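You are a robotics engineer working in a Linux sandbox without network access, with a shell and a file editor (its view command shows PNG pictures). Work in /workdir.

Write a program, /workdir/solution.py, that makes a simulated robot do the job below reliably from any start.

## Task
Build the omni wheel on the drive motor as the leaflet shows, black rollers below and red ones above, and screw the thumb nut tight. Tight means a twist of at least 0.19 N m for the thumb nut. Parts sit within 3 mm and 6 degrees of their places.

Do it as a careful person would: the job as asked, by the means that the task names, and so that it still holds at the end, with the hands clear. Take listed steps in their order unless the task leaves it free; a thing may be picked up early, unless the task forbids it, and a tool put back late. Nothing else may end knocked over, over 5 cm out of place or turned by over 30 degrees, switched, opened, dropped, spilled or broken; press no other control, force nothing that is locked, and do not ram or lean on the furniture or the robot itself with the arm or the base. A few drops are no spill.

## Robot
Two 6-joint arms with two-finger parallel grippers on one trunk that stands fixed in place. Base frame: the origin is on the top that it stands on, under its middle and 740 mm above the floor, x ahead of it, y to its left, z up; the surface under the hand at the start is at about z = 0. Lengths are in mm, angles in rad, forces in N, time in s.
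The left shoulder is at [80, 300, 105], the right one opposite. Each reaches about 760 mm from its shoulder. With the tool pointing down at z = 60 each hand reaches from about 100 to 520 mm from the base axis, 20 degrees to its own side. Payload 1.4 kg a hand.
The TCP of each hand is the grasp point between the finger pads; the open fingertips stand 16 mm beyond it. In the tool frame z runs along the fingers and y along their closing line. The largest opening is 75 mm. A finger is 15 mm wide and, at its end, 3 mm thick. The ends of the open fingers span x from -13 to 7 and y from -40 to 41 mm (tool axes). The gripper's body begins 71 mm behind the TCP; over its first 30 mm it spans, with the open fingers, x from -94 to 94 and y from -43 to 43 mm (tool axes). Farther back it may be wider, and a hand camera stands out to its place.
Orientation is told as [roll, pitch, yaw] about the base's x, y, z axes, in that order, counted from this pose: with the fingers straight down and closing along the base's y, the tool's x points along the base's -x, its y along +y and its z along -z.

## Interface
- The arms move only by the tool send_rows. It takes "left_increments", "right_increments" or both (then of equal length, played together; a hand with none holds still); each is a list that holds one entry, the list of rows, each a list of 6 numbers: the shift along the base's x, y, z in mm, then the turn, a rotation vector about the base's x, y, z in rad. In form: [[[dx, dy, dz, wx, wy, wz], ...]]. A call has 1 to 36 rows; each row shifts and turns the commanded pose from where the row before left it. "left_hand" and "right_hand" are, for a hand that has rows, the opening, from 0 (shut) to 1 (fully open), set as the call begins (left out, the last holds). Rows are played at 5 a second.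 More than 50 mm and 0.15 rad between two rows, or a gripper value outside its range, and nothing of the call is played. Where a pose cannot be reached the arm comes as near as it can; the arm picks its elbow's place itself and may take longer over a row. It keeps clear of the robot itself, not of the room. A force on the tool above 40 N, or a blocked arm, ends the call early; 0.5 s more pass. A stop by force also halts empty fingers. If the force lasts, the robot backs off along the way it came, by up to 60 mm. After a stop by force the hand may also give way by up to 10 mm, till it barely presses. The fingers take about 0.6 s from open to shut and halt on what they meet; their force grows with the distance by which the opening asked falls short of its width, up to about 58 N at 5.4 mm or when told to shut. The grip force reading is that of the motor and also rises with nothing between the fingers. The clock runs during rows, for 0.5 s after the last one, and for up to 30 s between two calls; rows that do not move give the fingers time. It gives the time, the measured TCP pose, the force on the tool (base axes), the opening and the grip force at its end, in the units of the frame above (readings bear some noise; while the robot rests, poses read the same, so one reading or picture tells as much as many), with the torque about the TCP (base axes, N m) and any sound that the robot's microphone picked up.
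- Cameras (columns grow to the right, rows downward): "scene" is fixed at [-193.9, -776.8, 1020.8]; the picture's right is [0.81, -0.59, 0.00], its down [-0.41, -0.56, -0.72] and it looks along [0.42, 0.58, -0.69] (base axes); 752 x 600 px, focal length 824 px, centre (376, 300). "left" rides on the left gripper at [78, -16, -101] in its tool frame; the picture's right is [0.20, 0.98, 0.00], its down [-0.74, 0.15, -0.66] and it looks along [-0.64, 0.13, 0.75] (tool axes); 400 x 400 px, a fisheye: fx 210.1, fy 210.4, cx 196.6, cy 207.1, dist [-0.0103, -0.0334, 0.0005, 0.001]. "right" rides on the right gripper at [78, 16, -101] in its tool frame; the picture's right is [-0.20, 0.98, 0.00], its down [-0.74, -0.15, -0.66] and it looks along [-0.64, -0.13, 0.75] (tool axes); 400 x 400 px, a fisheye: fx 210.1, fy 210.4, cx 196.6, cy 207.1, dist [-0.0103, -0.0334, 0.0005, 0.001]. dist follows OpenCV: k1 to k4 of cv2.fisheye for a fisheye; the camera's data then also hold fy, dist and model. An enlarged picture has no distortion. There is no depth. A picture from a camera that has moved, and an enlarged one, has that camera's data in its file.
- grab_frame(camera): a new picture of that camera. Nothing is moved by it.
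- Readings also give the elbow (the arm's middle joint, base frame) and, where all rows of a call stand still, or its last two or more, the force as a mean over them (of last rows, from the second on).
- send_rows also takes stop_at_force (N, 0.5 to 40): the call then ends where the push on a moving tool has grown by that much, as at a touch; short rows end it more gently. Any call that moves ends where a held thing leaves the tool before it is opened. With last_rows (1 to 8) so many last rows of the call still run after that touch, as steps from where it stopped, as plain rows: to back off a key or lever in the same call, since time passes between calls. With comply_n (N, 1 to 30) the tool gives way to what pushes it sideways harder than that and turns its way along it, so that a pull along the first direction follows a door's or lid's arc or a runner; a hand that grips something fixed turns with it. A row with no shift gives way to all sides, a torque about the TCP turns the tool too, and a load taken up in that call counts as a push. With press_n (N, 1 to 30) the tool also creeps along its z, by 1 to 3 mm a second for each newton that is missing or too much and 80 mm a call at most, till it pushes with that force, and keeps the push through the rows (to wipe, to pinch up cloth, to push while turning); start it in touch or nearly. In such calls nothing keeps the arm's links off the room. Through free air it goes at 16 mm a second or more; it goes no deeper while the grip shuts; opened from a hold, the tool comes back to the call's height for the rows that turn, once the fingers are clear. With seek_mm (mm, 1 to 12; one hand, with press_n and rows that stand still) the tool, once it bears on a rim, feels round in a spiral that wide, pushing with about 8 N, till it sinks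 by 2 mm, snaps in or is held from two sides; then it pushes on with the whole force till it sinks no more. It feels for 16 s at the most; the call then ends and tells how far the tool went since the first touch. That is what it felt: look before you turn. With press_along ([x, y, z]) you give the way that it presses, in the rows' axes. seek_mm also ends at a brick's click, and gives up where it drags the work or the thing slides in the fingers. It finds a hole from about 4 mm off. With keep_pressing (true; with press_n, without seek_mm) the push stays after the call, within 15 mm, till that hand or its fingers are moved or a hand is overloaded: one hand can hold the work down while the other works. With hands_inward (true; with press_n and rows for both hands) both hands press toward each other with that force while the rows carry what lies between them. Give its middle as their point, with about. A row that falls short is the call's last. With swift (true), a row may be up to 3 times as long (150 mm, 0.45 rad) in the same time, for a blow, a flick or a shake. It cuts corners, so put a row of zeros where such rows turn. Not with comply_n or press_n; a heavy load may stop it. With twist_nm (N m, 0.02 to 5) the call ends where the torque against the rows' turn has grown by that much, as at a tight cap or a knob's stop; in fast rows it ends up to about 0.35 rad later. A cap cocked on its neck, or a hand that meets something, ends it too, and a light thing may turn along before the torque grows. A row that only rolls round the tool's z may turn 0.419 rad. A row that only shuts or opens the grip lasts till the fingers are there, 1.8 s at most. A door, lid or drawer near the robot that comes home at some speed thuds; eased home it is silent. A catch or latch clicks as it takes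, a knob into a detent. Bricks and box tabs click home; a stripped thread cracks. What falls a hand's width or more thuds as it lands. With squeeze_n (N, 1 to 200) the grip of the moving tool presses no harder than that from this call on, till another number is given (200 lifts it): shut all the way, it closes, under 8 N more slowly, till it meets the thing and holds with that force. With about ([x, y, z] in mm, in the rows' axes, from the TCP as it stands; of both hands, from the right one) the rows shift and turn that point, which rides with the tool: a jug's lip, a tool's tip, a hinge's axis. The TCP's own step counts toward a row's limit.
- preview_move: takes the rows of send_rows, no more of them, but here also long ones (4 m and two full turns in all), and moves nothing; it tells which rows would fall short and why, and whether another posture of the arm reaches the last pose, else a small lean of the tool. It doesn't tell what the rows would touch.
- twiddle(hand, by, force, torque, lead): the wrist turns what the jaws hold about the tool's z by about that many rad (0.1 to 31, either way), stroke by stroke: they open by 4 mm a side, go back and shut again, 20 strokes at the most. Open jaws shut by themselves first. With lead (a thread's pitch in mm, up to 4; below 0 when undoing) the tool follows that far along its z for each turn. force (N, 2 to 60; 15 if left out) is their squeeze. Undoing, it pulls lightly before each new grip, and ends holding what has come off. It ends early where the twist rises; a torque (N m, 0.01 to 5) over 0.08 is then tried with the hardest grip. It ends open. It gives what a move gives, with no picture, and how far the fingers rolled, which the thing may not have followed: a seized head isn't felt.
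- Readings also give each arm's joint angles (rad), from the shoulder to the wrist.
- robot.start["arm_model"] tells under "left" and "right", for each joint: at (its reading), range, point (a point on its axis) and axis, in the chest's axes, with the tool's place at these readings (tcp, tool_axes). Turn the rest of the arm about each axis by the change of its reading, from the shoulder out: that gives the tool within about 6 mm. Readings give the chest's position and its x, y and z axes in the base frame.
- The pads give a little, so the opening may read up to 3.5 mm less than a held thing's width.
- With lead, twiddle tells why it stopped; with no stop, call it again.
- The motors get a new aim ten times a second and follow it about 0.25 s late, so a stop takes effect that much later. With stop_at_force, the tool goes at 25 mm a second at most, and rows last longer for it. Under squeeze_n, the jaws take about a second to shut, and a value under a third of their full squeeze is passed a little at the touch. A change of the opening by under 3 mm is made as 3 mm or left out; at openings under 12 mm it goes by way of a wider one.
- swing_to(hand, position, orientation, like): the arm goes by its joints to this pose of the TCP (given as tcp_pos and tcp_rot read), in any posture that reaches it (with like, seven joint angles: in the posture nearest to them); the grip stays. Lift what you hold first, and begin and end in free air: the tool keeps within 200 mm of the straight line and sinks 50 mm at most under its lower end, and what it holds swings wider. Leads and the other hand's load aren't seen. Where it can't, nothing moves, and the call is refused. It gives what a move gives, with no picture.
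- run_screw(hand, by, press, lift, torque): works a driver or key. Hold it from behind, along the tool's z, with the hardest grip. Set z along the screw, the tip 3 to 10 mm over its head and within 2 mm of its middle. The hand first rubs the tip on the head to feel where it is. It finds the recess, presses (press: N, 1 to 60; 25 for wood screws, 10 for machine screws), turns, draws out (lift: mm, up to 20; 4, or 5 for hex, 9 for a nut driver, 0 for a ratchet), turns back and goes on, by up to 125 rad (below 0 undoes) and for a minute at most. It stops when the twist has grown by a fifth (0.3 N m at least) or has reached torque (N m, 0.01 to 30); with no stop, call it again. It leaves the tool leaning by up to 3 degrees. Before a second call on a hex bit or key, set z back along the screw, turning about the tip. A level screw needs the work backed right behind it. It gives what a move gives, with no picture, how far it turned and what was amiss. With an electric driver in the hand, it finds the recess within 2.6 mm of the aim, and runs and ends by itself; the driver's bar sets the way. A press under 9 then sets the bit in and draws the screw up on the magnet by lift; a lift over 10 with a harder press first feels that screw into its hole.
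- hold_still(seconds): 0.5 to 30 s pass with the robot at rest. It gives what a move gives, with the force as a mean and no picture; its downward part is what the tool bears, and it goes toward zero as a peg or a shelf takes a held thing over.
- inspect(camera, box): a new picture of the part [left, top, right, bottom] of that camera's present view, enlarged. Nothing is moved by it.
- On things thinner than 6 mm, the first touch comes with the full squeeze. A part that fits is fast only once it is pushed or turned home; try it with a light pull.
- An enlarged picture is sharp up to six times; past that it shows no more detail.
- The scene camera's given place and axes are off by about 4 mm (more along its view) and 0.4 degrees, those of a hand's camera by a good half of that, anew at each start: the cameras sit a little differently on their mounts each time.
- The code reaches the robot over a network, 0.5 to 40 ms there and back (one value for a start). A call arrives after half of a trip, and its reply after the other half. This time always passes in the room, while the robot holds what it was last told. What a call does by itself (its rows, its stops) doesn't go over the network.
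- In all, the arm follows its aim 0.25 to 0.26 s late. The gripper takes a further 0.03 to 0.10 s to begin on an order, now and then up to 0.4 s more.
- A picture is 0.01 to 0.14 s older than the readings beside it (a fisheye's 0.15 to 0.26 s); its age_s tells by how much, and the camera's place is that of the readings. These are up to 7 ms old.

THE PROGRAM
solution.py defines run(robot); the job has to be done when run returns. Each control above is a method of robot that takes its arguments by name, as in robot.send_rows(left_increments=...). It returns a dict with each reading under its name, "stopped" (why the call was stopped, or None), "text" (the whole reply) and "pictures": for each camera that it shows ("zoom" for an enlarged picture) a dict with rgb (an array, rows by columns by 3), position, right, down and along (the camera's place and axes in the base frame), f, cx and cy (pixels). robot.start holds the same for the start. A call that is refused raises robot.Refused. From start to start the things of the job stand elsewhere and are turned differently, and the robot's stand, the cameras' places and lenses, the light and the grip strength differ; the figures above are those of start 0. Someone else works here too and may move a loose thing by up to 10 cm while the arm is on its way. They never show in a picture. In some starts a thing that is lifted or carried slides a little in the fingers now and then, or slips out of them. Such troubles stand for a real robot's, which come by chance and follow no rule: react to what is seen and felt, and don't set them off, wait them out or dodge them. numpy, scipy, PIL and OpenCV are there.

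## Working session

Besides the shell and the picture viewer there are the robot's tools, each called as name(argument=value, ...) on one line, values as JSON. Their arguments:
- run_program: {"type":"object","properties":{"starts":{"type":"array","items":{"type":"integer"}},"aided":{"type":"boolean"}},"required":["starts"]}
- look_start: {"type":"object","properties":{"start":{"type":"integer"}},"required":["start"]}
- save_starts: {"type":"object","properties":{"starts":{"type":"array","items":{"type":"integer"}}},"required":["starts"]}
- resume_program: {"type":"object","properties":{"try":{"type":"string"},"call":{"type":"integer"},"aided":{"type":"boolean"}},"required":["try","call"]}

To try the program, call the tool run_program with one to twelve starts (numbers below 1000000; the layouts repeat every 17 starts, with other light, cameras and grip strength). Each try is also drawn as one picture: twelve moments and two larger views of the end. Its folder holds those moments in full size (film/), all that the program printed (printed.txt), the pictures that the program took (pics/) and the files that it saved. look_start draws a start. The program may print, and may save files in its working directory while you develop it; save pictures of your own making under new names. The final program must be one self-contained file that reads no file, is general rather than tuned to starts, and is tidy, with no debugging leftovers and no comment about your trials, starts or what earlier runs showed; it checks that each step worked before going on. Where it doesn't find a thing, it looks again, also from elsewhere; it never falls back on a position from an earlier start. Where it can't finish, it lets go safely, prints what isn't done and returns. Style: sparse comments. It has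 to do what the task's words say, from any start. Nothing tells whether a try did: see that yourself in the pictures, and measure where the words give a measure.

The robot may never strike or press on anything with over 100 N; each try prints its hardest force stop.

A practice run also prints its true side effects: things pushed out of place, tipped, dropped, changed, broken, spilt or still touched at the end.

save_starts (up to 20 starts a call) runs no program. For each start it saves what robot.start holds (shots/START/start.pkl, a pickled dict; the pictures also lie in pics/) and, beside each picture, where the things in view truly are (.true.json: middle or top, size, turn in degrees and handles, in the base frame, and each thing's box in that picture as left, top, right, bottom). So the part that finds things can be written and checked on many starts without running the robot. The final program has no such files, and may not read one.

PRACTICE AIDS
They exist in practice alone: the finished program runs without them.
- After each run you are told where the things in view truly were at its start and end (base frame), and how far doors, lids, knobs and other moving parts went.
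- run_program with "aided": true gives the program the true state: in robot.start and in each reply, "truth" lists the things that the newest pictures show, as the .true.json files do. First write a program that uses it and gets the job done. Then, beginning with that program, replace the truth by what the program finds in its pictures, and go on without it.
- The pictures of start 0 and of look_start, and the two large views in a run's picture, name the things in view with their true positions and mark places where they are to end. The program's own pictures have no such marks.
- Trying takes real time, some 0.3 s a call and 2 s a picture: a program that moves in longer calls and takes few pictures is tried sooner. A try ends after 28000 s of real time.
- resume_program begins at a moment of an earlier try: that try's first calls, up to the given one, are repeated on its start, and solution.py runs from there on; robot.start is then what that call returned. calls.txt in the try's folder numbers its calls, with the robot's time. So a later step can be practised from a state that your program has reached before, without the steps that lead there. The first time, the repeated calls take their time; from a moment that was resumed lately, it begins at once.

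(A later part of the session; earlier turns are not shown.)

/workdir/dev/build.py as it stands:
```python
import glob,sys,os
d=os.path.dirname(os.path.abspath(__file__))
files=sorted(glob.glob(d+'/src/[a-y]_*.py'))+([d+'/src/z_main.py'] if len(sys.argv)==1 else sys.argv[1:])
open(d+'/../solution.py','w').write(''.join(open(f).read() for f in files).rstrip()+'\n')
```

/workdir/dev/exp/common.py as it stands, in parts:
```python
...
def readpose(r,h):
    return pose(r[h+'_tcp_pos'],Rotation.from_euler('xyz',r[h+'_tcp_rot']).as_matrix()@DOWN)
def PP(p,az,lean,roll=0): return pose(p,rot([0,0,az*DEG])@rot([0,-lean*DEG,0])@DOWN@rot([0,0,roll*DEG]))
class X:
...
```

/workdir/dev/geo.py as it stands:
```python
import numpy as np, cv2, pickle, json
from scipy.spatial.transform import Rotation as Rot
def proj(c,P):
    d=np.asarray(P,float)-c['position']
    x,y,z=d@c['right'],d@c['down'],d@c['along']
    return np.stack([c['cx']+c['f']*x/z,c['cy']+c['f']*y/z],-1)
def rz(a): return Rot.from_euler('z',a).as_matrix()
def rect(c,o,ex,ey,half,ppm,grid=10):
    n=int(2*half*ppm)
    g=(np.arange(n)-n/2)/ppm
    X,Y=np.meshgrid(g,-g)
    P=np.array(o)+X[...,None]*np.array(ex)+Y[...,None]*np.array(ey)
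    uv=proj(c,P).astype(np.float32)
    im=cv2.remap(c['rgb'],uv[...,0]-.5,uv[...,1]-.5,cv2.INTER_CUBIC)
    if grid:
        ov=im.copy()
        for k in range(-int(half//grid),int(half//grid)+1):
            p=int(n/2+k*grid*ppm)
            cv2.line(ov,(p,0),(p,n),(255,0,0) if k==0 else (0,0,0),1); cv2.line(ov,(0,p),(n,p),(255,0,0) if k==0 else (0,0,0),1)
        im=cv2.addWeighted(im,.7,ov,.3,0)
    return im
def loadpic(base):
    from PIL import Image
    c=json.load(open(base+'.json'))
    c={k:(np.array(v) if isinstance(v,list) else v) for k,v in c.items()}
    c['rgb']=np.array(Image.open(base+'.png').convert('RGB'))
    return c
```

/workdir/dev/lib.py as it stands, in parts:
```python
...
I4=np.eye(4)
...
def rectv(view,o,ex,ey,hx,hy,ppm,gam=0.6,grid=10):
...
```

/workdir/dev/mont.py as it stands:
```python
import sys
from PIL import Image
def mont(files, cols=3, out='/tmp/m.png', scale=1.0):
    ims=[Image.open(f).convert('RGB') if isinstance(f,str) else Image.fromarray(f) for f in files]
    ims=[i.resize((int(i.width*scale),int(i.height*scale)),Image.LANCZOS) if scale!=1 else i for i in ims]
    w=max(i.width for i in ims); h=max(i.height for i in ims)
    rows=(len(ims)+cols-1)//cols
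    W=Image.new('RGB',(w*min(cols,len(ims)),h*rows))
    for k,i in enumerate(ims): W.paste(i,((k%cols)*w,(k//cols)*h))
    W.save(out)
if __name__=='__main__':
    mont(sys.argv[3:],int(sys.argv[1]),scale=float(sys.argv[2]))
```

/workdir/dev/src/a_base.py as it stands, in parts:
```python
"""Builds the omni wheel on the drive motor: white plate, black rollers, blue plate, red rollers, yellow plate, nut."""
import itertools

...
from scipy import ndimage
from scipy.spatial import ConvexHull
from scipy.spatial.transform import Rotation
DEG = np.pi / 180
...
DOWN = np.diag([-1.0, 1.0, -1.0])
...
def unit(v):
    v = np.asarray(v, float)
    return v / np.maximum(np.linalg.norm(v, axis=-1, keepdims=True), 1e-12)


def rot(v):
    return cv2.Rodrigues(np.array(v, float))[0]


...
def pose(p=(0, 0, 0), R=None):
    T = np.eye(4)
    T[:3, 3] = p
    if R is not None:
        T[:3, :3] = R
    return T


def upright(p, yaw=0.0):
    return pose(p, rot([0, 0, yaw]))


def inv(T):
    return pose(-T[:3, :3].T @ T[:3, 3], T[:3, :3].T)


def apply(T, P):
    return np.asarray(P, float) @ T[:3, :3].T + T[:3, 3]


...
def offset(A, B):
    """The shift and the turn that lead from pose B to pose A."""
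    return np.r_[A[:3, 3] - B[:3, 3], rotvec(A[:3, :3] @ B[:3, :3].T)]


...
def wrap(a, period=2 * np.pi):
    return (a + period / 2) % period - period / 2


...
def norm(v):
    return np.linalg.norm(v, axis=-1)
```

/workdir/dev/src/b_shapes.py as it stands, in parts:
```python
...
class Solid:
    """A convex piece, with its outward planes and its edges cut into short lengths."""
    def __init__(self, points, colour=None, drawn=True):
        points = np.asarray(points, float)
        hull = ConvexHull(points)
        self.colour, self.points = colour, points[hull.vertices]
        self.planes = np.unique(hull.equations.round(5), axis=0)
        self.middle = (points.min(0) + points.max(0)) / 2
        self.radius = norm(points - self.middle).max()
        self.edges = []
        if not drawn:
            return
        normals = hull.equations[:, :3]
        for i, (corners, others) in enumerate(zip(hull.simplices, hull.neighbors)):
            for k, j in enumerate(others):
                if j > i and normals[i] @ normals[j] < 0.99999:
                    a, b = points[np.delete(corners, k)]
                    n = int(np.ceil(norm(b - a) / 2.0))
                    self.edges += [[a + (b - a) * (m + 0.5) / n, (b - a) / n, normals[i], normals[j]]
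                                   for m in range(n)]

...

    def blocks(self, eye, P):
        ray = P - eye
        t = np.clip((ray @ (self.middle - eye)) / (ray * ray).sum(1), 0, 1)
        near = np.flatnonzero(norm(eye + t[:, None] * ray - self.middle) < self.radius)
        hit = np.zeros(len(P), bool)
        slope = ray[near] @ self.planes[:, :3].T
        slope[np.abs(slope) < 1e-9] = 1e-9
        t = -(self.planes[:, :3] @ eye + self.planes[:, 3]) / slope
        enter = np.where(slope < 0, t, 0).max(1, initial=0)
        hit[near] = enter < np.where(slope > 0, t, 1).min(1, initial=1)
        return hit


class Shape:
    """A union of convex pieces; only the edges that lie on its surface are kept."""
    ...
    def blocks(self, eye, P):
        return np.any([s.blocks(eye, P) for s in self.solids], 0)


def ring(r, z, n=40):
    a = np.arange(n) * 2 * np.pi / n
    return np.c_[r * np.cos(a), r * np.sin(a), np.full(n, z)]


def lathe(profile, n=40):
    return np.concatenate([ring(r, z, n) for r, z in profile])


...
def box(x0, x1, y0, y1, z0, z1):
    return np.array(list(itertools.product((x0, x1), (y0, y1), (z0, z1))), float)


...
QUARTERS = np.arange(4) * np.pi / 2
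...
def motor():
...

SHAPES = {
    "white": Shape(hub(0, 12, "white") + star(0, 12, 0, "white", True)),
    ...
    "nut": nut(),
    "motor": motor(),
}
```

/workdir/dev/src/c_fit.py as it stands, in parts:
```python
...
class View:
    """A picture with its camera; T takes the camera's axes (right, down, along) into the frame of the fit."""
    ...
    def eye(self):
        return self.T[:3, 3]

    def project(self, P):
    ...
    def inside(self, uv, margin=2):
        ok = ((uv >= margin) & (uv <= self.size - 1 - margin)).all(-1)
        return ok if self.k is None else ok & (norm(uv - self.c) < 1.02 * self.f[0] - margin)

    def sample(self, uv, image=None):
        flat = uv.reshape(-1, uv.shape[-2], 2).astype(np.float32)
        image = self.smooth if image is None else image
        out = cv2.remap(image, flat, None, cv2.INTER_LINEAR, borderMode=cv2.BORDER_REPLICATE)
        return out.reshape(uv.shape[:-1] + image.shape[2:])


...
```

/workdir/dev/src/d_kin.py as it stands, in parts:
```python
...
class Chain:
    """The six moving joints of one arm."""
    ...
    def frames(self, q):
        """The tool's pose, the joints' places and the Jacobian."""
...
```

View /tmp/m.png

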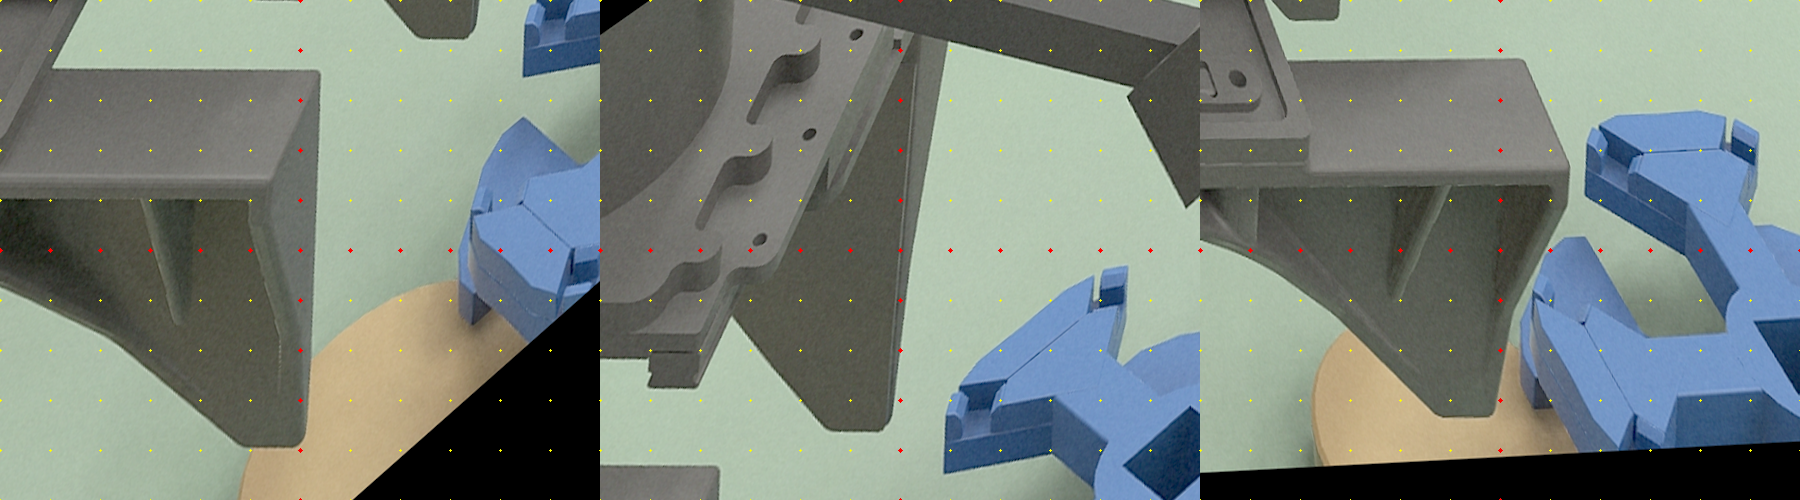

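```bash
cd /workdir/dev
python3 - <<'E'
from lib import *
for s,h in ((0,'left'),(0,'right'),(4,'left')):
    st=pickle.load(open(f'../shots/{s}/start.pkl','rb'))
    K=Chain(st['arm_model'][h],pose(st['chest position']))
    T,P,J=K.frames(np.array([0,0,0,0,np.pi/2,0]))
    print(h,K.low,K.high); print(np.c_[P,J[3:].T]); print(T[:3])
E
```

```text
left [-2.58 -1.54  0.03 -1.54  0.03 -2.06] [3.02 2.06 3.05 1.54 3.11 2.06]
[[ 60.2  300.    64.2    0.     0.    -1.  ]
 [ 80.2  299.98 105.1    0.     1.     0.  ]
 [ 80.15 300.01 369.13   0.     1.    -0.  ]
 [ 20.21 300.04 614.12   0.     1.     0.  ]
 [-19.3  300.   688.04  -1.     0.    -0.  ]
 [ 20.17 300.01 723.33   0.     0.    -1.  ]]
[[  1.     0.     0.    64.16]
 [ -0.     1.    -0.   300.03]
 [ -0.     0.     1.   854.4 ]]
right [-2.58 -1.54  0.03 -1.54  0.03 -2.06] [3.02 2.06 3.05 1.54 3.11 2.06]
[[  60.2  -300.     64.2     0.      0.      1.  ]
 [  80.2  -300.01  105.1     0.      1.      0.  ]
 [  80.17 -300.01  369.11    0.      1.     -0.  ]
 [  20.12 -299.93  614.11    0.      1.     -0.  ]
 [ -19.4  -300.02  688.17    1.     -0.      0.  ]
 [  20.12 -300.    723.43   -0.     -0.      1.  ]]
[[   1.      0.     -0.     64.06]
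 [  -0.      1.     -0.   -300.03]
 [   0.      0.      1.    854.48]]
left [-2.58 -1.54  0.03 -1.54  0.03 -2.06] [3.02 2.06 3.05 1.54 3.11 2.06]
[[ 60.   300.2   64.1    0.     0.    -1.  ]
 [ 80.   300.2  105.     0.     1.     0.  ]
 [ 80.05 300.22 369.03   0.     1.     0.  ]
 [ 20.05 300.21 613.97   0.     1.    -0.  ]
 [-19.49 300.18 687.97  -1.     0.    -0.  ]
 [ 20.05 300.18 723.18   0.    -0.    -1.  ]]
[[  1.     0.    -0.    64.  ]
 [ -0.     1.     0.   300.22]
 [  0.    -0.     1.   854.23]]
```

```bash
cd /workdir/dev; python3 - <<'E'
from lib import *
ims=[]
L=pickle.load(open('../runs/008_start3/left.pkl','rb'))
for tag,r,cmd,pics in L:
    if tag in(('scene',-40),('scene',-90)):
        v=View(pics[0]); v.T=inv(readpose(r,'left'))@v.T; print(v.eye)
        ims.append(rectv(v,[8,0,-30],[0,1,0],[0,0,1],80,60,4))
mont(ims,2)
E
```

```text
[ 760.89 -303.34 -803.26]
[ 718.67  391.51 -802.51]
```

View /tmp/m.png

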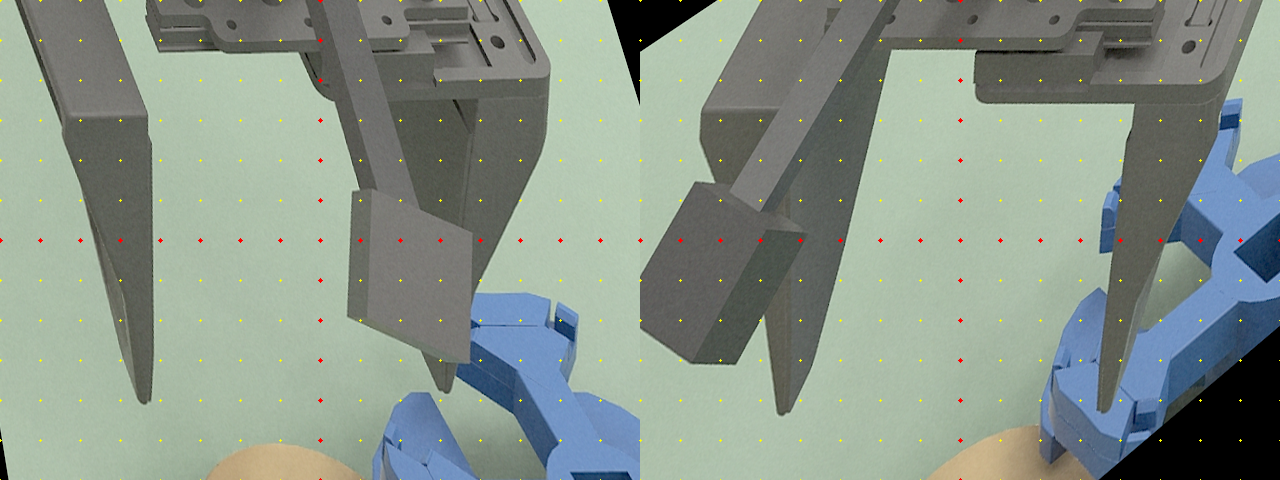

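```bash
cd /workdir/dev; cp src/d_kin.py old_kin.py; cat > src/d_kin.py <<'E'


# ---------------------------------------------------------------- kinematics

def turns(axis, angles):
    return Rotation.from_rotvec(np.outer(angles, np.eye(3)[axis])).as_matrix()


class Chain:
    """One arm: base yaw, three pitch joints, wrist yaw and roll. Works on arrays of postures and poses."""

    def __init__(self, model, chest):
        self.used = [i for i, axis in enumerate(model["axis"]) if np.any(axis)]
        self.low, self.high = np.array(model["range"])[self.used].T
        self.zero = np.array([0, 0, 0, 0, np.pi / 2, 0])
        points, axes, T = [], [], chest
        for k, straight in zip(self.used, self.zero):
            p, a = np.array(model["point"][k]), unit(model["axis"][k])
            points.append(apply(T, p))
            axes.append(T[:3, :3] @ a)
            R = rot(a * (straight - model["at"][k]))
            T = T @ pose(p - R @ p, R)
        self.sign = np.sign(np.array(axes)[range(6), [2, 1, 1, 1, 0, 2]])
        self.foot = points[0] * [1, 1, 0]
        wrist = np.array([points[5][0], points[5][1], points[4][2]])
        self.links = np.diff([self.foot, points[1], points[2], points[3], wrist, apply(T, model["tcp"])], axis=0)

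    def frames(self, q):
        """The tool's poses and the places of shoulder, elbow, wrist joint, wrist centre and TCP."""
        a = (np.atleast_2d(q) - self.zero) * self.sign
        stages = [turns(2, a[:, 0])]
        for k in (1, 2, 3):
            stages.append(stages[-1] @ turns(1, a[:, k]))
        stages.append(stages[-1] @ turns(0, a[:, 4]) @ turns(2, a[:, 5]))
        points = self.foot + np.cumsum([R @ link for R, link in zip(stages, self.links)], 0).swapaxes(0, 1)
        T = np.tile(np.eye(4), (len(a), 1, 1))
        T[:, :3, :3], T[:, :3, 3] = stages[-1], points[:, -1]
        return (T, points) if np.ndim(q) == 2 else (T[0], points[0])

    def forward(self, q):
        return self.frames(q)[0]

    def solve(self, poses):
        """Joint angles, without regard to the limits; a pose out of reach gets a stretched elbow."""
        T = np.reshape(poses, (-1, 4, 4))
        w = T[:, :3, 3] - T[:, :3, :3] @ self.links[4] - self.foot
        heading = np.arctan2(w[:, 1], w[:, 0])
        M = turns(2, -heading) @ T[:, :3, :3]
        pitch = wrap(np.arctan2(M[:, 0, 2], M[:, 2, 2]) - 2) + 2
        shoulder, upper, fore, last = (complex(z, x) for x, _, z in self.links[:4])
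        d = w[:, 2] + 1j * norm(w[:, :2]) - shoulder - last * np.exp(1j * pitch)
        bend = np.arccos(np.clip((abs(d) ** 2 - abs(upper) ** 2 - abs(fore) ** 2) / (2 * abs(upper * fore)), -1, 1))
        elbow = bend - np.angle(fore / upper)
        lift = np.angle(d / (upper + fore * np.exp(1j * elbow)))
        a = np.c_[heading, lift, elbow, pitch - lift - elbow, -np.arcsin(np.clip(M[:, 1, 2], -1, 1)),
                  np.arctan2(M[:, 1, 0], M[:, 1, 1])]
        q = a * self.sign + self.zero
        return q if np.ndim(poses) == 3 else q[0]

    def slack(self, q):
        """The least room to a joint limit, or to an elbow that is all but stretched."""
        return np.minimum(np.minimum(q - self.low, self.high - q).min(-1), (q[..., 2] - 0.5) / 2)
E
python3 - <<'E'
from lib import *
ns=dict(globals()); exec(open('old_kin.py').read(),ns)
rng=np.random.default_rng(0)
for s,h in ((0,'left'),(0,'right'),(4,'left')):
    st=pickle.load(open(f'../shots/{s}/start.pkl','rb'))
    K=Chain(st['arm_model'][h],pose(st['chest position'])); O=ns['Chain'](st['arm_model'][h],pose(st['chest position']))
    print(K.links,K.sign)
    q=np.array([0,.5,1.5,.8,1.5,0])+rng.uniform(-.6,.6,(50,6))
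    T=K.forward(q)
    print(np.abs([offset(t,O.forward(x)) for t,x in zip(T,q)]).max(0), np.abs(K.solve(T)-q).max(0)*1000)
    print(offset(K.forward(np.array(st[h+'_joint angles'])[K.used]),readpose(st,h)))
# mast triangulation pictures
ims=[]
for s in (6,9,1,13):
    v=View(pickle.load(open(f'../shots/{s}/start.pkl','rb'))['pictures']['scene']); print(v.eye)
    ims.append(rectv(v,[-100,0,450],[1,0,0],[0,0,-1],300,500,0.6,1,100))
mont(ims,4)
E
```

```text
[[ 20.    -0.02 105.1 ]
 [ -0.05   0.03 264.03]
 [-59.94   0.03 244.99]
 [ -0.04  -0.03  73.92]
 [ 43.99   0.02 166.36]] [-1.  1.  1.  1. -1. -1.]
[0.04 0.07 0.01 0.   0.   0.  ] [0.06 0.01 0.01 0.04 0.05 0.07]
[ 0.27  0.06 -0.04  0.   -0.   -0.  ]
[[ 20.    -0.01 105.1 ]
 [ -0.03  -0.   264.01]
 [-60.05   0.09 245.01]
 [  0.    -0.07  74.06]
 [ 43.94  -0.03 166.31]] [1. 1. 1. 1. 1. 1.]
[0.02 0.04 0.02 0.   0.   0.  ] [0. 0. 0. 0. 0. 0.]
[-0.08 -0.01  0.16 -0.    0.    0.  ]
[[ 20.     0.   105.  ]
 [  0.04   0.02 264.03]
 [-59.99  -0.02 244.94]
 [  0.    -0.02  74.01]
 [ 43.94   0.04 166.26]] [-1.  1.  1.  1. -1. -1.]
[0.01 0.01 0.01 0.   0.   0.  ] [0.08 0.01 0.01 0.04 0.07 0.07]
[-0.33 -0.01  0.35  0.    0.   -0.  ]
[-276.3 1018.8 1518.8]
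[ -96.  -902.9 1489.7]
[-106.8  -10.5 1396.4]
[ -420.7 -1000.8  1337.6]
```

View /tmp/m.png

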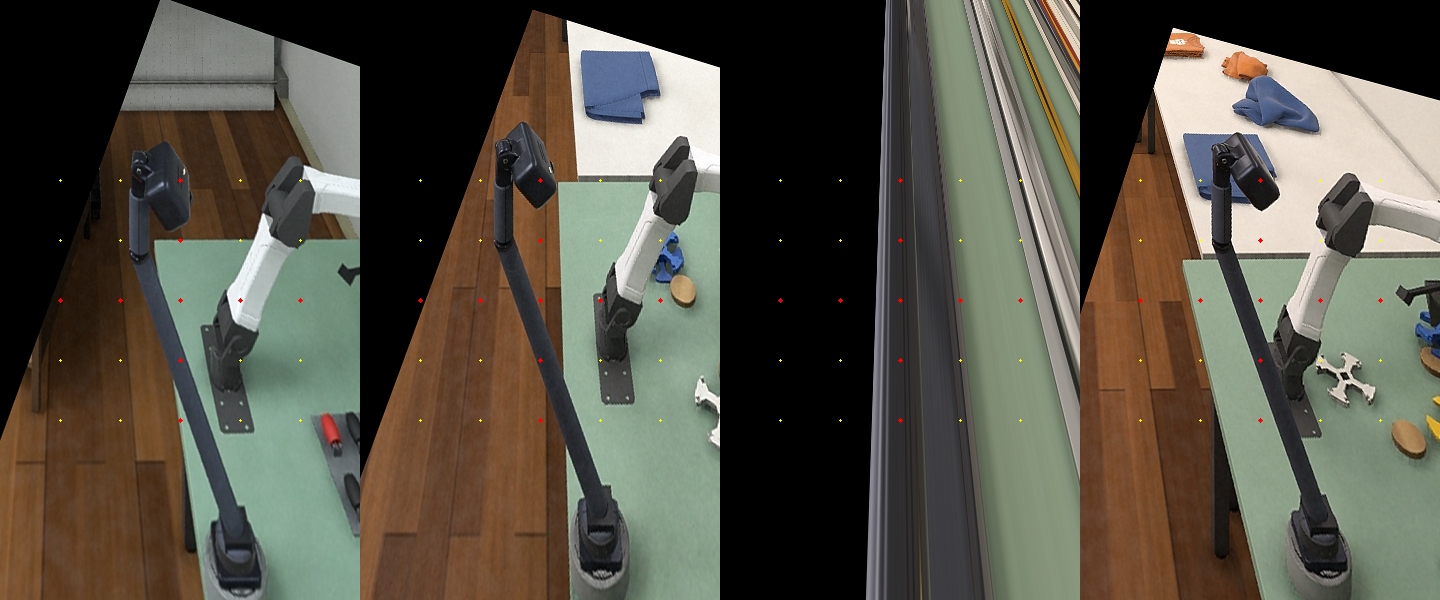

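```bash
cd /workdir/dev
grep -h -i -o '{"name": "[^"]*leaflet[^}]*}' ../shots/*/pics/*.true.json | head; python3 - <<'E'
from lib import *
for s in range(17):
    for c in ('scene','left','right'):
        for t in json.load(open(f'../shots/{s}/pics/000_{c}.true.json'))['things']:
            if 'leaf' in t['name']: print(s,c,t)
v=View(pickle.load(open(f'../shots/1/start.pkl','rb'))['pictures']['scene'])
L=upright([653,96,0],-85*DEG)
a=np.arcsin(265/297)
ey=np.array([0,np.cos(a),np.sin(a)])
ims=[rectv(v,apply(L,np.array([0,-96.5,0])+148.5*ey),L[:3,0],-L[:3,:3]@ey,230,170,2,1,20)]
v=View(pickle.load(open(f'../shots/4/start.pkl','rb'))['pictures']['scene'])
L=upright([404,284,0],-44*DEG)
ims+=[rectv(v,apply(L,np.array([0,-96.5,0])+148.5*ey),L[:3,0],-L[:3,:3]@ey,230,170,2,1,20)]
mont(ims,2)
E
```

```text
{"name": "wheel leaflet", "centre": [439.0, -389.0, 133.0], "size": [420.0, 193.0, 265.0], "yaw": 179.0, "tilt": 0, "foot_top_z": [0.0, 265.0], "box": [-26, 200, -23, 214]}
{"name": "wheel leaflet", "centre": [439.0, -389.0, 133.0], "size": [420.0, 193.0, 265.0], "yaw": 179.0, "tilt": 0, "foot_top_z": [0.0, 265.0], "box": [27, -16, 212, 430]}
{"name": "wheel leaflet", "centre": [439.0, -389.0, 133.0], "size": [420.0, 193.0, 265.0], "yaw": 179.0, "tilt": 0, "foot_top_z": [0.0, 265.0], "box": [469, 87, 715, 419]}
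{"name": "wheel leaflet", "centre": [404.0, 284.0, 133.0], "size": [420.0, 193.0, 265.0], "yaw": -44.0, "tilt": 0, "foot_top_z": [0.0, 265.0], "box": [85, -7, 377, 235]}
{"name": "wheel leaflet", "centre": [404.0, 284.0, 133.0], "size": [420.0, 193.0, 265.0], "yaw": -44.0, "tilt": 0, "foot_top_z": [0.0, 265.0], "box": [395, 147, 419, 224]}
{"name": "wheel leaflet", "centre": [404.0, 284.0, 133.0], "size": [420.0, 193.0, 265.0], "yaw": -44.0, "tilt": 0, "foot_top_z": [0.0, 265.0], "box": [15, 65, 287, 314]}
4 scene {'name': 'wheel leaflet', 'centre': [404.0, 284.0, 133.0], 'size': [420.0, 193.0, 265.0], 'yaw': -44.0, 'tilt': 0, 'foot_top_z': [0.0, 265.0], 'box': [15, 65, 287, 314]}
4 left {'name': 'wheel leaflet', 'centre': [404.0, 284.0, 133.0], 'size': [420.0, 193.0, 265.0], 'yaw': -44.0, 'tilt': 0, 'foot_top_z': [0.0, 265.0], 'box': [85, -7, 377, 235]}
4 right {'name': 'wheel leaflet', 'centre': [404.0, 284.0, 133.0], 'size': [420.0, 193.0, 265.0], 'yaw': -44.0, 'tilt': 0, 'foot_top_z': [0.0, 265.0], 'box': [395, 147, 419, 224]}
10 scene {'name': 'wheel leaflet', 'centre': [439.0, -389.0, 133.0], 'size': [420.0, 193.0, 265.0], 'yaw': 179.0, 'tilt': 0, 'foot_top_z': [0.0, 265.0], 'box': [469, 87, 715, 419]}
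10 left {'name': 'wheel leaflet', 'centre': [439.0, -389.0, 133.0], 'size': [420.0, 193.0, 265.0], 'yaw': 179.0, 'tilt': 0, 'foot_top_z': [0.0, 265.0], 'box': [-26, 200, -23, 214]}
10 right {'name': 'wheel leaflet', 'centre': [439.0, -389.0, 133.0], 'size': [420.0, 193.0, 265.0], 'yaw': 179.0, 'tilt': 0, 'foot_top_z': [0.0, 265.0], 'box': [27, -16, 212, 430]}
```

View /tmp/m.png

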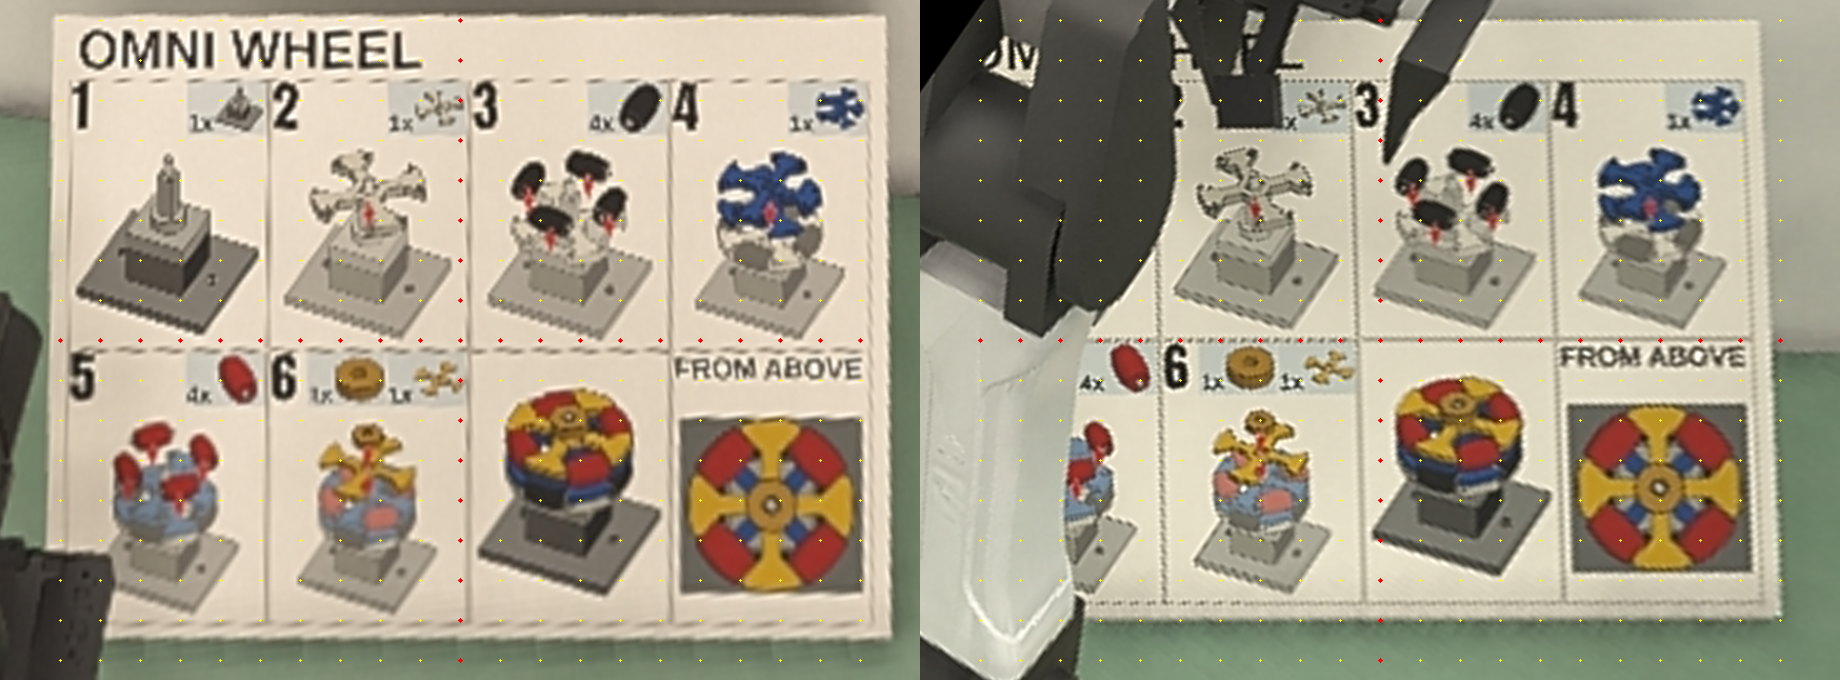

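```bash
cd /workdir/dev
python3 - <<'E'
import re
s=open('src/b_shapes.py').read()
s=s.replace('''        self.radius = norm(points - self.middle).max()
''','''        self.radius = norm(points - self.middle).max()
        self.triangles = points[hull.simplices]
''')
s=s.replace('''    def blocks(self, eye, P):
        return np.any([s.blocks(eye, P) for s in self.solids], 0)
''','''    def blocks(self, eye, P):
        return np.any([s.blocks(eye, P) for s in self.solids], 0)

    @functools.lru_cache(None)
    def skin(self, step):
        """Points about a step apart on the surface."""
        found = []
        for corners in np.concatenate([s.triangles for s in self.solids]):
            n = int(norm(corners - np.roll(corners, 1, 0)).max() / step * 1.3) + 1
            i, j = np.triu_indices(n + 1)
            found.append(np.c_[i, j - i, n - j] @ corners / n)
        P = np.concatenate(found)
        return P[np.unique((P / step).round().astype(int), axis=0, return_index=True)[1]]
''')
s=s.replace('''SHAPES = {''','''def rack():
    posts = [box(x + e - 2.5, x + e + 2.5, y - 7, y + 7, 4, 26) for x, y in RACK_SEATS for e in (-24, 24)]
    return Shape([Solid(box(-85, 85, -98, 98, 0, 4), "grey")] + [Solid(p, "grey", False) for p in posts])


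def finger():
    """The finger on the +y side with the hand shut, in the tool's frame."""
    cuts = [box(x0, x1, 0, t, z, z) for z, x0, x1, t in (
        (16, -5.5, 6, 3), (0, -18, 7.3, 6), (-14, -29, 8.5, 9), (-30, -46, 10, 14.5), (-48, -88, 11.5, 21),
        (-58, -94, 12, 21))]
    return Shape([Solid(np.r_[a, b], "black") for a, b in zip(cuts, cuts[1:])])


def palm():
    lens = box(61, 95, -33, 33, -125, -85)
    return Shape([Solid(p, "black", False) for p in (
        box(-94, 6, -43, 43, -90, -68), lathe([(32, -90), (32, -200)], 12) - [44, 0, 0], lens,
        box(-112, -70, -20, 20, -135, -90), np.r_[box(70, 85, -24, 24, -125, -110), box(-20, -5, -8, 8, -175, -160)])]
        + [Solid(box(-94, -30, -25, 25, -68, -58), "black")])


RACK_SEATS = list(itertools.product((-45, 45), (-75, -25, 25, 75)))
FINGER, PALM = finger(), palm()
SHAPES = {''')
s=s.replace('''    "motor": motor(),
''','''    "motor": motor(),
    "rack": rack(),
    "block": Shape([Solid(lathe([(30, 0), (30, 14)]), "wood")]),
    "leaflet": Shape([Solid([(x, y, z) for x in (-210, 210) for y, z in ((-97, 0), (45, 268), (97, 0))], "white")]),
''')
open('src/b_shapes.py','w').write(s)
s=open('src/a_base.py').read()
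s=s.replace('import itertools','import functools\nimport itertools').replace('import ConvexHull','import ConvexHull, cKDTree')
open('src/a_base.py','w').write(s)
E
cat >> lib.py <<'E'
NAMES={'drive':'motor','white':'white','blue':'blue','yellow':'yellow','black':'black','red':'red','thumb':'nut','round':'block','wheel':'leaflet','roller':'rack'}
def tpose(t):
    n=NAMES[t['name'].split()[0]]; c=np.array(t['centre'],float)
    if n not in('black','red'): c[2]-=t['size'][2]/2
    if n in('motor','rack','leaflet','block'): c[2]=0
    return n,upright(c,t['yaw']*DEG)
def layout(s):
    T={}
    for c in ('scene','left','right'):
        for t in json.load(open(f'{_d}/../shots/{s}/pics/000_{c}.true.json'))['things']: T[(t['name'],tuple(t['centre']))]=t
    return [tpose(t) for t in T.values()]
def startof(s): return pickle.load(open(f'{_d}/../shots/{s}/start.pkl','rb'))
E
cat > p1.py <<'E'
from lib import *
t0=time.time()
print([(n,len(s.skin(2))) for n,s in SHAPES.items() if n!='leaflet'],len(FINGER.skin(2.5)),len(PALM.skin(8)),time.time()-t0)
def hand(gap):
    f=np.r_[FINGER.skin(2)[FINGER.skin(2)[:,2]>-5],FINGER.skin(3)[FINGER.skin(3)[:,0]>-40],FINGER.skin(7)]+[0,gap/2,0]
    return np.r_[f,f*[1,-1,1],PALM.skin(8)]
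H=hand(32); print(len(H))
def seat(level,k): return upright([0,0,0],k*np.pi/2+level*np.pi/4)@upright([46,0,86.5+28*level],np.pi/2)
for s in range(17):
    st=startof(s); K={h:Chain(st['arm_model'][h],pose(st['chest position'])) for h in('left','right')}
    M=[T for n,T in layout(s) if n=='motor'][0]
    out=[]
    for level in (0,1):
      for k in range(4):
        parts=[(SHAPES['motor'],I4),(SHAPES['white'],pose([0,0,78]))]+[(SHAPES['black'],seat(0,j)) for j in range(4) if level or j!=k]
        if level: parts+=[(SHAPES['blue'],pose([0,0,90]))]+[(SHAPES['red'],seat(1,j)) for j in range(4) if j!=k]
        tree=cKDTree(np.concatenate([apply(M@T,sh.skin(2)) for sh,T in parts]))
        c=[(th,ph,fl) for th in range(-35,41,5) for ph in range(-35,36,5) for fl in(0,np.pi)]
        T=np.array([M@seat(level,k)@pose(R=rot([0,0,fl])@rot([ph*DEG,0,0])@rot([0,-th*DEG,0])@DOWN)@pose([2.3,0,-9]) for th,ph,fl in c])
        up=T.copy(); up[:,2,3]+=22
        sl=np.minimum(K['right'].slack(K['right'].solve(T)),K['right'].slack(K['right'].solve(up)))
        best=(-1,)
        for i in sorted(np.flatnonzero(sl>0.07),key=lambda i:np.hypot(c[i][0]-8,c[i][1])):
            d=tree.query(apply(T[i],H),distance_upper_bound=4)[0].min()
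            if d>best[0]: best=(min(d,4),)+c[i][:2]
            if d>=3.5: break
        out.append('%.1f/%d,%d'%best if len(best)>1 else 'none')
    print(s,round(norm(M[:2,3]-K['right'].foot[:2])),' '.join(out))
E
time python3 p1.py
```

```text
[('white', 5740), ('blue', 10008), ('yellow', 3930), ('black', 1287), ('red', 1287), ('nut', 1200), ('motor', 16469), ('rack', 20906), ('block', 2162)] 2531 1343 0.6650276184082031
4929
0 351 3.8/10,0 4.0/10,0 4.0/10,0 4.0/10,0 3.8/10,0 3.1/10,5 3.9/10,0 3.9/10,0
1 408 1.0/20,5 4.0/10,0 4.0/10,0 3.8/10,0 3.7/15,0 4.0/10,0 3.9/10,0 2.4/15,-5
2 417 3.8/10,0 1.0/20,5 4.0/10,0 3.8/10,0 2.1/15,-5 3.7/15,0 3.9/10,0 3.9/10,0
3 305 3.8/10,0 4.0/10,0 4.0/10,0 3.8/10,0 4.0/10,0 4.0/10,0 3.9/10,0 3.9/10,0
4 396 3.9/10,0 4.0/10,0 4.0/10,0 3.5/15,0 4.0/10,0 3.8/10,0 3.9/10,0 2.7/15,5
5 367 3.8/10,0 4.0/10,0 4.0/10,0 4.0/10,0 3.8/10,0 3.1/10,5 3.9/10,0 3.9/10,0
6 451 3.9/25,10 2.3/40,-10 4.0/10,0 3.8/10,0 1.4/10,-15 3.7/15,0 4.0/10,-5 3.5/15,0
7 492 2.0/40,10 0.7/40,0 4.0/10,-5 4.0/10,5 0.6/35,-20 4.0/25,-10 4.0/10,-10 4.0/25,10
8 340 3.8/10,0 4.0/10,0 4.0/10,0 3.8/10,0 4.0/10,0 4.0/10,0 3.9/10,0 3.9/10,0
9 443 3.8/10,0 2.1/25,0 3.7/15,0 4.0/10,0 3.5/15,0 1.6/15,10 4.0/10,-5 4.0/10,5
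10 545 0.9/40,-5 4.0/15,-10 4.0/20,15 0.4/35,-25 3.7/30,-10 4.0/10,15 1.1/40,5 0.4/35,30
11 403 2.6/20,0 4.0/10,0 4.0/10,0 3.8/10,0 3.7/15,0 4.0/10,0 3.9/10,0 2.4/15,-5
12 412 1.0/20,5 4.0/10,0 4.0/10,0 3.8/10,0 3.7/15,0 4.0/10,0 3.9/10,0 2.4/15,-5
13 328 3.9/10,0 4.0/10,0 4.0/10,0 3.8/10,0 4.0/10,0 3.8/10,0 3.9/10,0 3.3/10,-5
14 309 3.8/10,0 4.0/10,0 4.0/10,0 3.8/10,0 4.0/10,0 4.0/10,0 3.9/10,0 3.9/10,0
15 489 0.5/25,-25 3.7/15,0 4.0/10,-5 3.9/25,10 3.4/40,-15 4.0/15,-5 4.0/15,5 0.6/30,-15
16 455 3.9/10,0 4.0/10,0 3.7/15,0 0.6/25,10 4.0/10,-5 4.0/10,5 1.1/10,-15 3.7/30,-10
real	0m9.127s
user	0m9.489s
sys	0m0.124s
```

```bash
cd /workdir/dev; cat > p1.py <<'E'
from lib import *
def hand(gap):
    f=np.r_[FINGER.skin(2)[FINGER.skin(2)[:,2]>-5],FINGER.skin(3)[FINGER.skin(3)[:,0]>-40],FINGER.skin(7)]+[0,gap/2,0]
    return np.r_[f,f*[1,-1,1],PALM.skin(8)]
H=hand(31)
def seat(level,k): return upright([0,0,0],k*np.pi/2+level*np.pi/4)@upright([46,0,86.5+28*level],np.pi/2)
for s in (1,2,4,6,7,9,10,11,12,15,16):
    st=startof(s); K={h:Chain(st['arm_model'][h],pose(st['chest position'])) for h in('left','right')}
    M=[T for n,T in layout(s) if n=='motor'][0]
    out=[]
    for level in (0,1):
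      for k in range(4):
        parts=[(SHAPES['motor'],I4),(SHAPES['white'],pose([0,0,78]))]+[(SHAPES['black'],seat(0,j)) for j in range(4) if level or j!=k]
        if level: parts+=[(SHAPES['blue'],pose([0,0,90]))]+[(SHAPES['red'],seat(1,j)) for j in range(4) if j!=k]
        tree=cKDTree(np.concatenate([apply(M@T,sh.skin(2)) for sh,T in parts]))
        c=[(th,ph,dx,fl) for th in range(-35,61,5) for ph in range(-35,36,5) for fl in(0,np.pi) for dx in (-5,0,5)]
        T=np.array([M@seat(level,k)@pose(R=rot([0,0,fl]))@pose([dx,0,0],rot([ph*DEG,0,0])@rot([0,-th*DEG,0])@DOWN)@pose([1.5,0,-11]) for th,ph,dx,fl in c])
        o=[]
        for h in ('right','left'):
            sl=K[h].slack(K[h].solve(T))
            best=(-1,)
            for i in sorted(np.flatnonzero(sl>0.06),key=lambda i:np.hypot(c[i][0]-8,c[i][1])+2*abs(c[i][2])):
                d=tree.query(apply(T[i],H),distance_upper_bound=4)[0].min()
                if d>best[0]: best=(min(d,4),)+c[i][:3]
                if d>=3.2: break
            o.append(h[0]+'%.1f/%d,%d,%d'%best if len(best)>1 else 'none')
            if best[0]>=3.2: break
        if len(o)>1 or abs(best[1]-10)>10 or best[3]: out.append(f'[{level}{k} '+' '.join(o)+']')
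    print(s,*[round(norm(M[:2,3]-K[h].foot[:2])) for h in K],' '.join(out))
E
time python3 p1.py
```

```text
1 372 408 
2 279 417 [01 r3.6/25,0,0]
4 395 396 
6 383 451 
7 320 492 [00 r4.0/35,10,0] [01 r4.0/35,0,5] [10 r0.9/20,-20,5 l4.0/10,0,0]
9 412 443 [11 r3.4/30,5,5]
10 491 545 [00 r3.5/40,-10,0] [03 r0.5/50,-15,5 l3.4/35,-5,0] [10 r4.0/25,-10,0] [12 r3.6/40,10,0] [13 r0.5/25,25,0 l4.0/20,0,0]
11 407 403 
12 417 412 
15 505 489 [00 r0.6/40,10,5 l3.9/20,0,0] [10 r3.8/30,-5,0] [13 r2.8/30,-10,5 l3.6/40,0,5]
16 380 455 [03 r3.0/35,5,5 l4.0/10,0,0]
real	0m11.861s
user	0m12.201s
sys	0m0.100s
```

```bash
cd /workdir/dev; cat > p2.py <<'E'
from lib import *
TH=np.arange(-10,56,5)
def ok(K,X,yaw0,z,rise=0):
    T=np.array([X@upright([0,0,z+r],yaw0+q)@pose(R=rot([0,-th*DEG,0])@DOWN)@pose([0,0,-14]) for th in TH for q in QUARTERS for r in (0,rise)])
    return K.slack(K.solve(T)).reshape(len(TH),4,2).min(2).max(1)>0.06
for s in range(17):
    st=startof(s); K={h:Chain(st['arm_model'][h],pose(st['chest position'])) for h in('left','right')}
    L=dict(layout(s)); M=L['motor']; out=[]
    for n,y0,z,seat in (('white',0,3,78),('blue',np.pi/4,18,90),('yellow',np.pi/4,2,118)):
        o=[]
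        for h in K:
            a=ok(K[h],L[n],y0,z,25); b=ok(K[h],M@pose([0,0,seat]),y0,z,130-seat)
            if (a&b).any(): o.append(f'{h[0]}{TH[a&b].min()}..{TH[a&b].max()}')
        out.append(n+':'+','.join(o))
    print(s,' '.join(out))
E
time python3 p2.py
```

```text
0 white:l-10..55,r20..55 blue:l15..55 yellow:l-10..55,r50..55
1 white:l-10..55,r-10..55 blue:l-10..55 yellow:l-10..55,r50..55
2 white:l-5..55,r35..55 blue:l-10..55 yellow:l-10..55
3 white:l20..55,r-10..55 blue:l25..55 yellow:l25..55,r25..55
4 white:l10..55,r-10..50 blue:l-10..55,r10..55 yellow:l-10..55,r10..55
5 white:l30..55,r-10..55 blue:l30..55 yellow:l25..55,r35..55
6 white:l10..55,r20..55 blue:l10..55 yellow:l-10..55,r40..55
7 white:l0..55 blue:l5..55 yellow:l-5..55
8 white:l25..55,r-10..55 blue:l25..55,r45..55 yellow:l25..55,r45..55
9 white:l-10..55,r20..55 blue:l15..55 yellow:l-10..55,r45..55
10 white:l35..55,r35..55 blue:l50..55 yellow:r50..55
11 white:l-10..55,r35..55 blue:l15..55 yellow:l-10..55
12 white:l10..55,r25..55 blue:l-10..55 yellow:l-5..55,r55..55
13 white:l-10..40,r40..55 blue:l15..55 yellow:l10..55,r35..55
14 white:l15..50,r-10..55 blue:l20..55,r45..55 yellow:l15..55,r40..55
15 white:l25..55,r25..55 blue:l35..55 yellow:l30..55,r45..55
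16 white:l-10..55,r15..55 blue:l-10..55 yellow:l-10..55,r45..55
real	0m1.177s
user	0m1.557s
sys	0m0.076s
```

```bash
cd /workdir/dev
cat > c1.py <<'E'
from lib import *
def table_colour(rgb):
    l=np.log(rgb[::3,::3].reshape(-1,3)+8.)
    g=l[:,1]-(l[:,0]+l[:,2])/2
    k=(g>0.1)&(l[:,1]>l[:,0]+.04)&(l[:,1]>l[:,2]+.04)&(l[:,1]>3.9)
    return np.median(l[k],0),k.mean()
S={}
def add(n,c,x): S.setdefault((n,c),[]).append(x)
spots={'white':[[r*a,r*b,12] for r in(20,27,33) for a in(-1,1) for b in(-1,1)],'blue':[[r*a,r*b,28] for r in(28,38,47) for a,b in((1,0),(0,1),(-1,0),(0,-1))],
 'yellow':[[r*a,r*b,7] for r in(28,38,47) for a,b in((1,0),(0,1),(-1,0),(0,-1))],'red':[[x,0,0] for x in(-8,0,8)],'black':[[x,0,0] for x in(-8,0,8)],'nut':ring(12,16,8),'block':ring(10,14,6),'motor':[[a*50,b*48,8] for a in(-1,1) for b in(-1,1)],'rack':[[0,y,4] for y in(-60,0,60)]}
for s in range(17):
    st=startof(s); Ls=layout(s)
    for c in('scene','left','right'):
        v=View(st['pictures'][c]); tc,fr=table_colour(v.rgb); add('TABLE',c[0]=='s',np.r_[tc[0]-tc[1],tc[2]-tc[1],tc[1]])
        if c!='scene': continue
        for n,T in Ls:
            if n not in spots: continue
            uv=v.project(apply(T,spots[n]))
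            if not v.inside(uv).all(): continue
            l=np.median(np.log(v.sample(uv[None])[0]+8),0)-tc
            add(n,True,np.r_[l[0]-l[1],l[2]-l[1],l.max()])
for k,x in S.items():
    x=np.array(x); print(k,len(x),*[np.percentile(x[:,i],[5,25,50,75,95]) for i in range(3)])
E
python3 c1.py
```

```text
('TABLE', True) 17 [-0.22 -0.18 -0.17 -0.15 -0.1 ] [-0.21 -0.2  -0.16 -0.15 -0.11] [4.89 4.97 5.08 5.14 5.16]
('motor', True) 17 [0.08 0.12 0.14 0.16 0.16] [0.09 0.11 0.13 0.14 0.15] [-0.44 -0.28 -0.13  0.07  0.15]
('white', True) 17 [0.14 0.16 0.17 0.18 0.18] [0.08 0.1  0.11 0.11 0.12] [0.22 0.38 0.5  0.54 0.61]
('blue', True) 17 [-0.31 -0.23 -0.15 -0.01  0.07] [0.17 0.35 0.56 0.64 0.66] [-0.31  0.05  0.2   0.29  0.38]
('yellow', True) 17 [0.15 0.26 0.35 0.36 0.36] [-1.08 -1.03 -0.95 -0.43  0.04] [-0.5   0.03  0.4   0.47  0.56]
('black', True) 68 [0.13 0.16 0.17 0.18 0.22] [0.08 0.11 0.12 0.13 0.14] [-1.31 -1.06 -0.91 -0.83 -0.3 ]
('red', True) 68 [0.22 1.11 1.2  1.25 1.3 ] [0.01 0.03 0.04 0.06 0.12] [-0.42 -0.04  0.19  0.31  0.39]
('nut', True) 17 [0.09 0.17 0.34 0.4  0.41] [-0.89 -0.81 -0.69  0.08  0.17] [-0.78 -0.28 -0.02  0.06  0.13]
('rack', True) 15 [0.13 0.15 0.16 0.2  0.35] [0.12 0.13 0.14 0.15 0.16] [-0.75 -0.47 -0.29 -0.25 -0.21]
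('block', True) 34 [0.05 0.21 0.34 0.36 0.39] [-1.01 -0.89 -0.2   0.06  0.29] [-0.48  0.08  0.25  0.31  0.41]
('TABLE', False) 34 [-0.22 -0.19 -0.17 -0.15 -0.11] [-0.2  -0.18 -0.17 -0.15 -0.13] [4.76 4.91 5.   5.09 5.17]
```

```bash
cd /workdir/dev; cat > exp/e5.py <<'E'
def run(robot):
    np.set_printoptions(precision=1,suppress=True,linewidth=160)
    L=np.array([7,19,18,18,15,18])*1e-3
    for h,sg in (('left',1),('right',-1)):
        K=Chain(robot.start['arm_model'][h],pose(robot.start['chest position']))
        S={'cmd':readpose(robot.start,h)}
        def play(qs,**k):
            rows=[]
            for T in K.forward(np.array(qs)):
                rows.append([float(v) for v in offset(T,S['cmd'])]); S['cmd']=T
            r=robot.send_rows(**{h+'_increments':[rows]},**k)
            if r['stopped']: print(r['stopped'])
            return r
        def qof(r): return K.solve(readpose(r,h))
        def dither(q,n=8,hold=2):
            qs=[]
            for i in range(n):
                qs+=[q+(-1)**i*(L+np.array([8,12,12,14,14,14])*1e-3*(1-2*i/(n)))]*hold
            return play(qs+[q,q])
        q=K.solve(S['cmd'])
        for i in range(2):
            r=dither(q); print(h,'start',(qof(r)-q)*1e3,offset(readpose(r,h),S['cmd'])[:3])
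        T=PP([330,sg*250,170],-sg*10,15)
        r=robot.swing_to(hand=h,position=[float(v) for v in T[:3,3]],orientation=[float(v) for v in Rotation.from_matrix(T[:3,:3]@DOWN).as_euler('xyz')])
        S['cmd']=T; q=K.solve(T); print(' swung',(qof(r)-q)*1e3)
        r=play([q,q]); print(' still',(qof(r)-q)*1e3)
        for i in range(4):
            r=dither(q,8+i%2); print(' dith',(qof(r)-q)*1e3,offset(readpose(r,h),S['cmd'])[:3])
E
python3 build.py exp/common.py exp/e5.py
```

```text
(no output)
```

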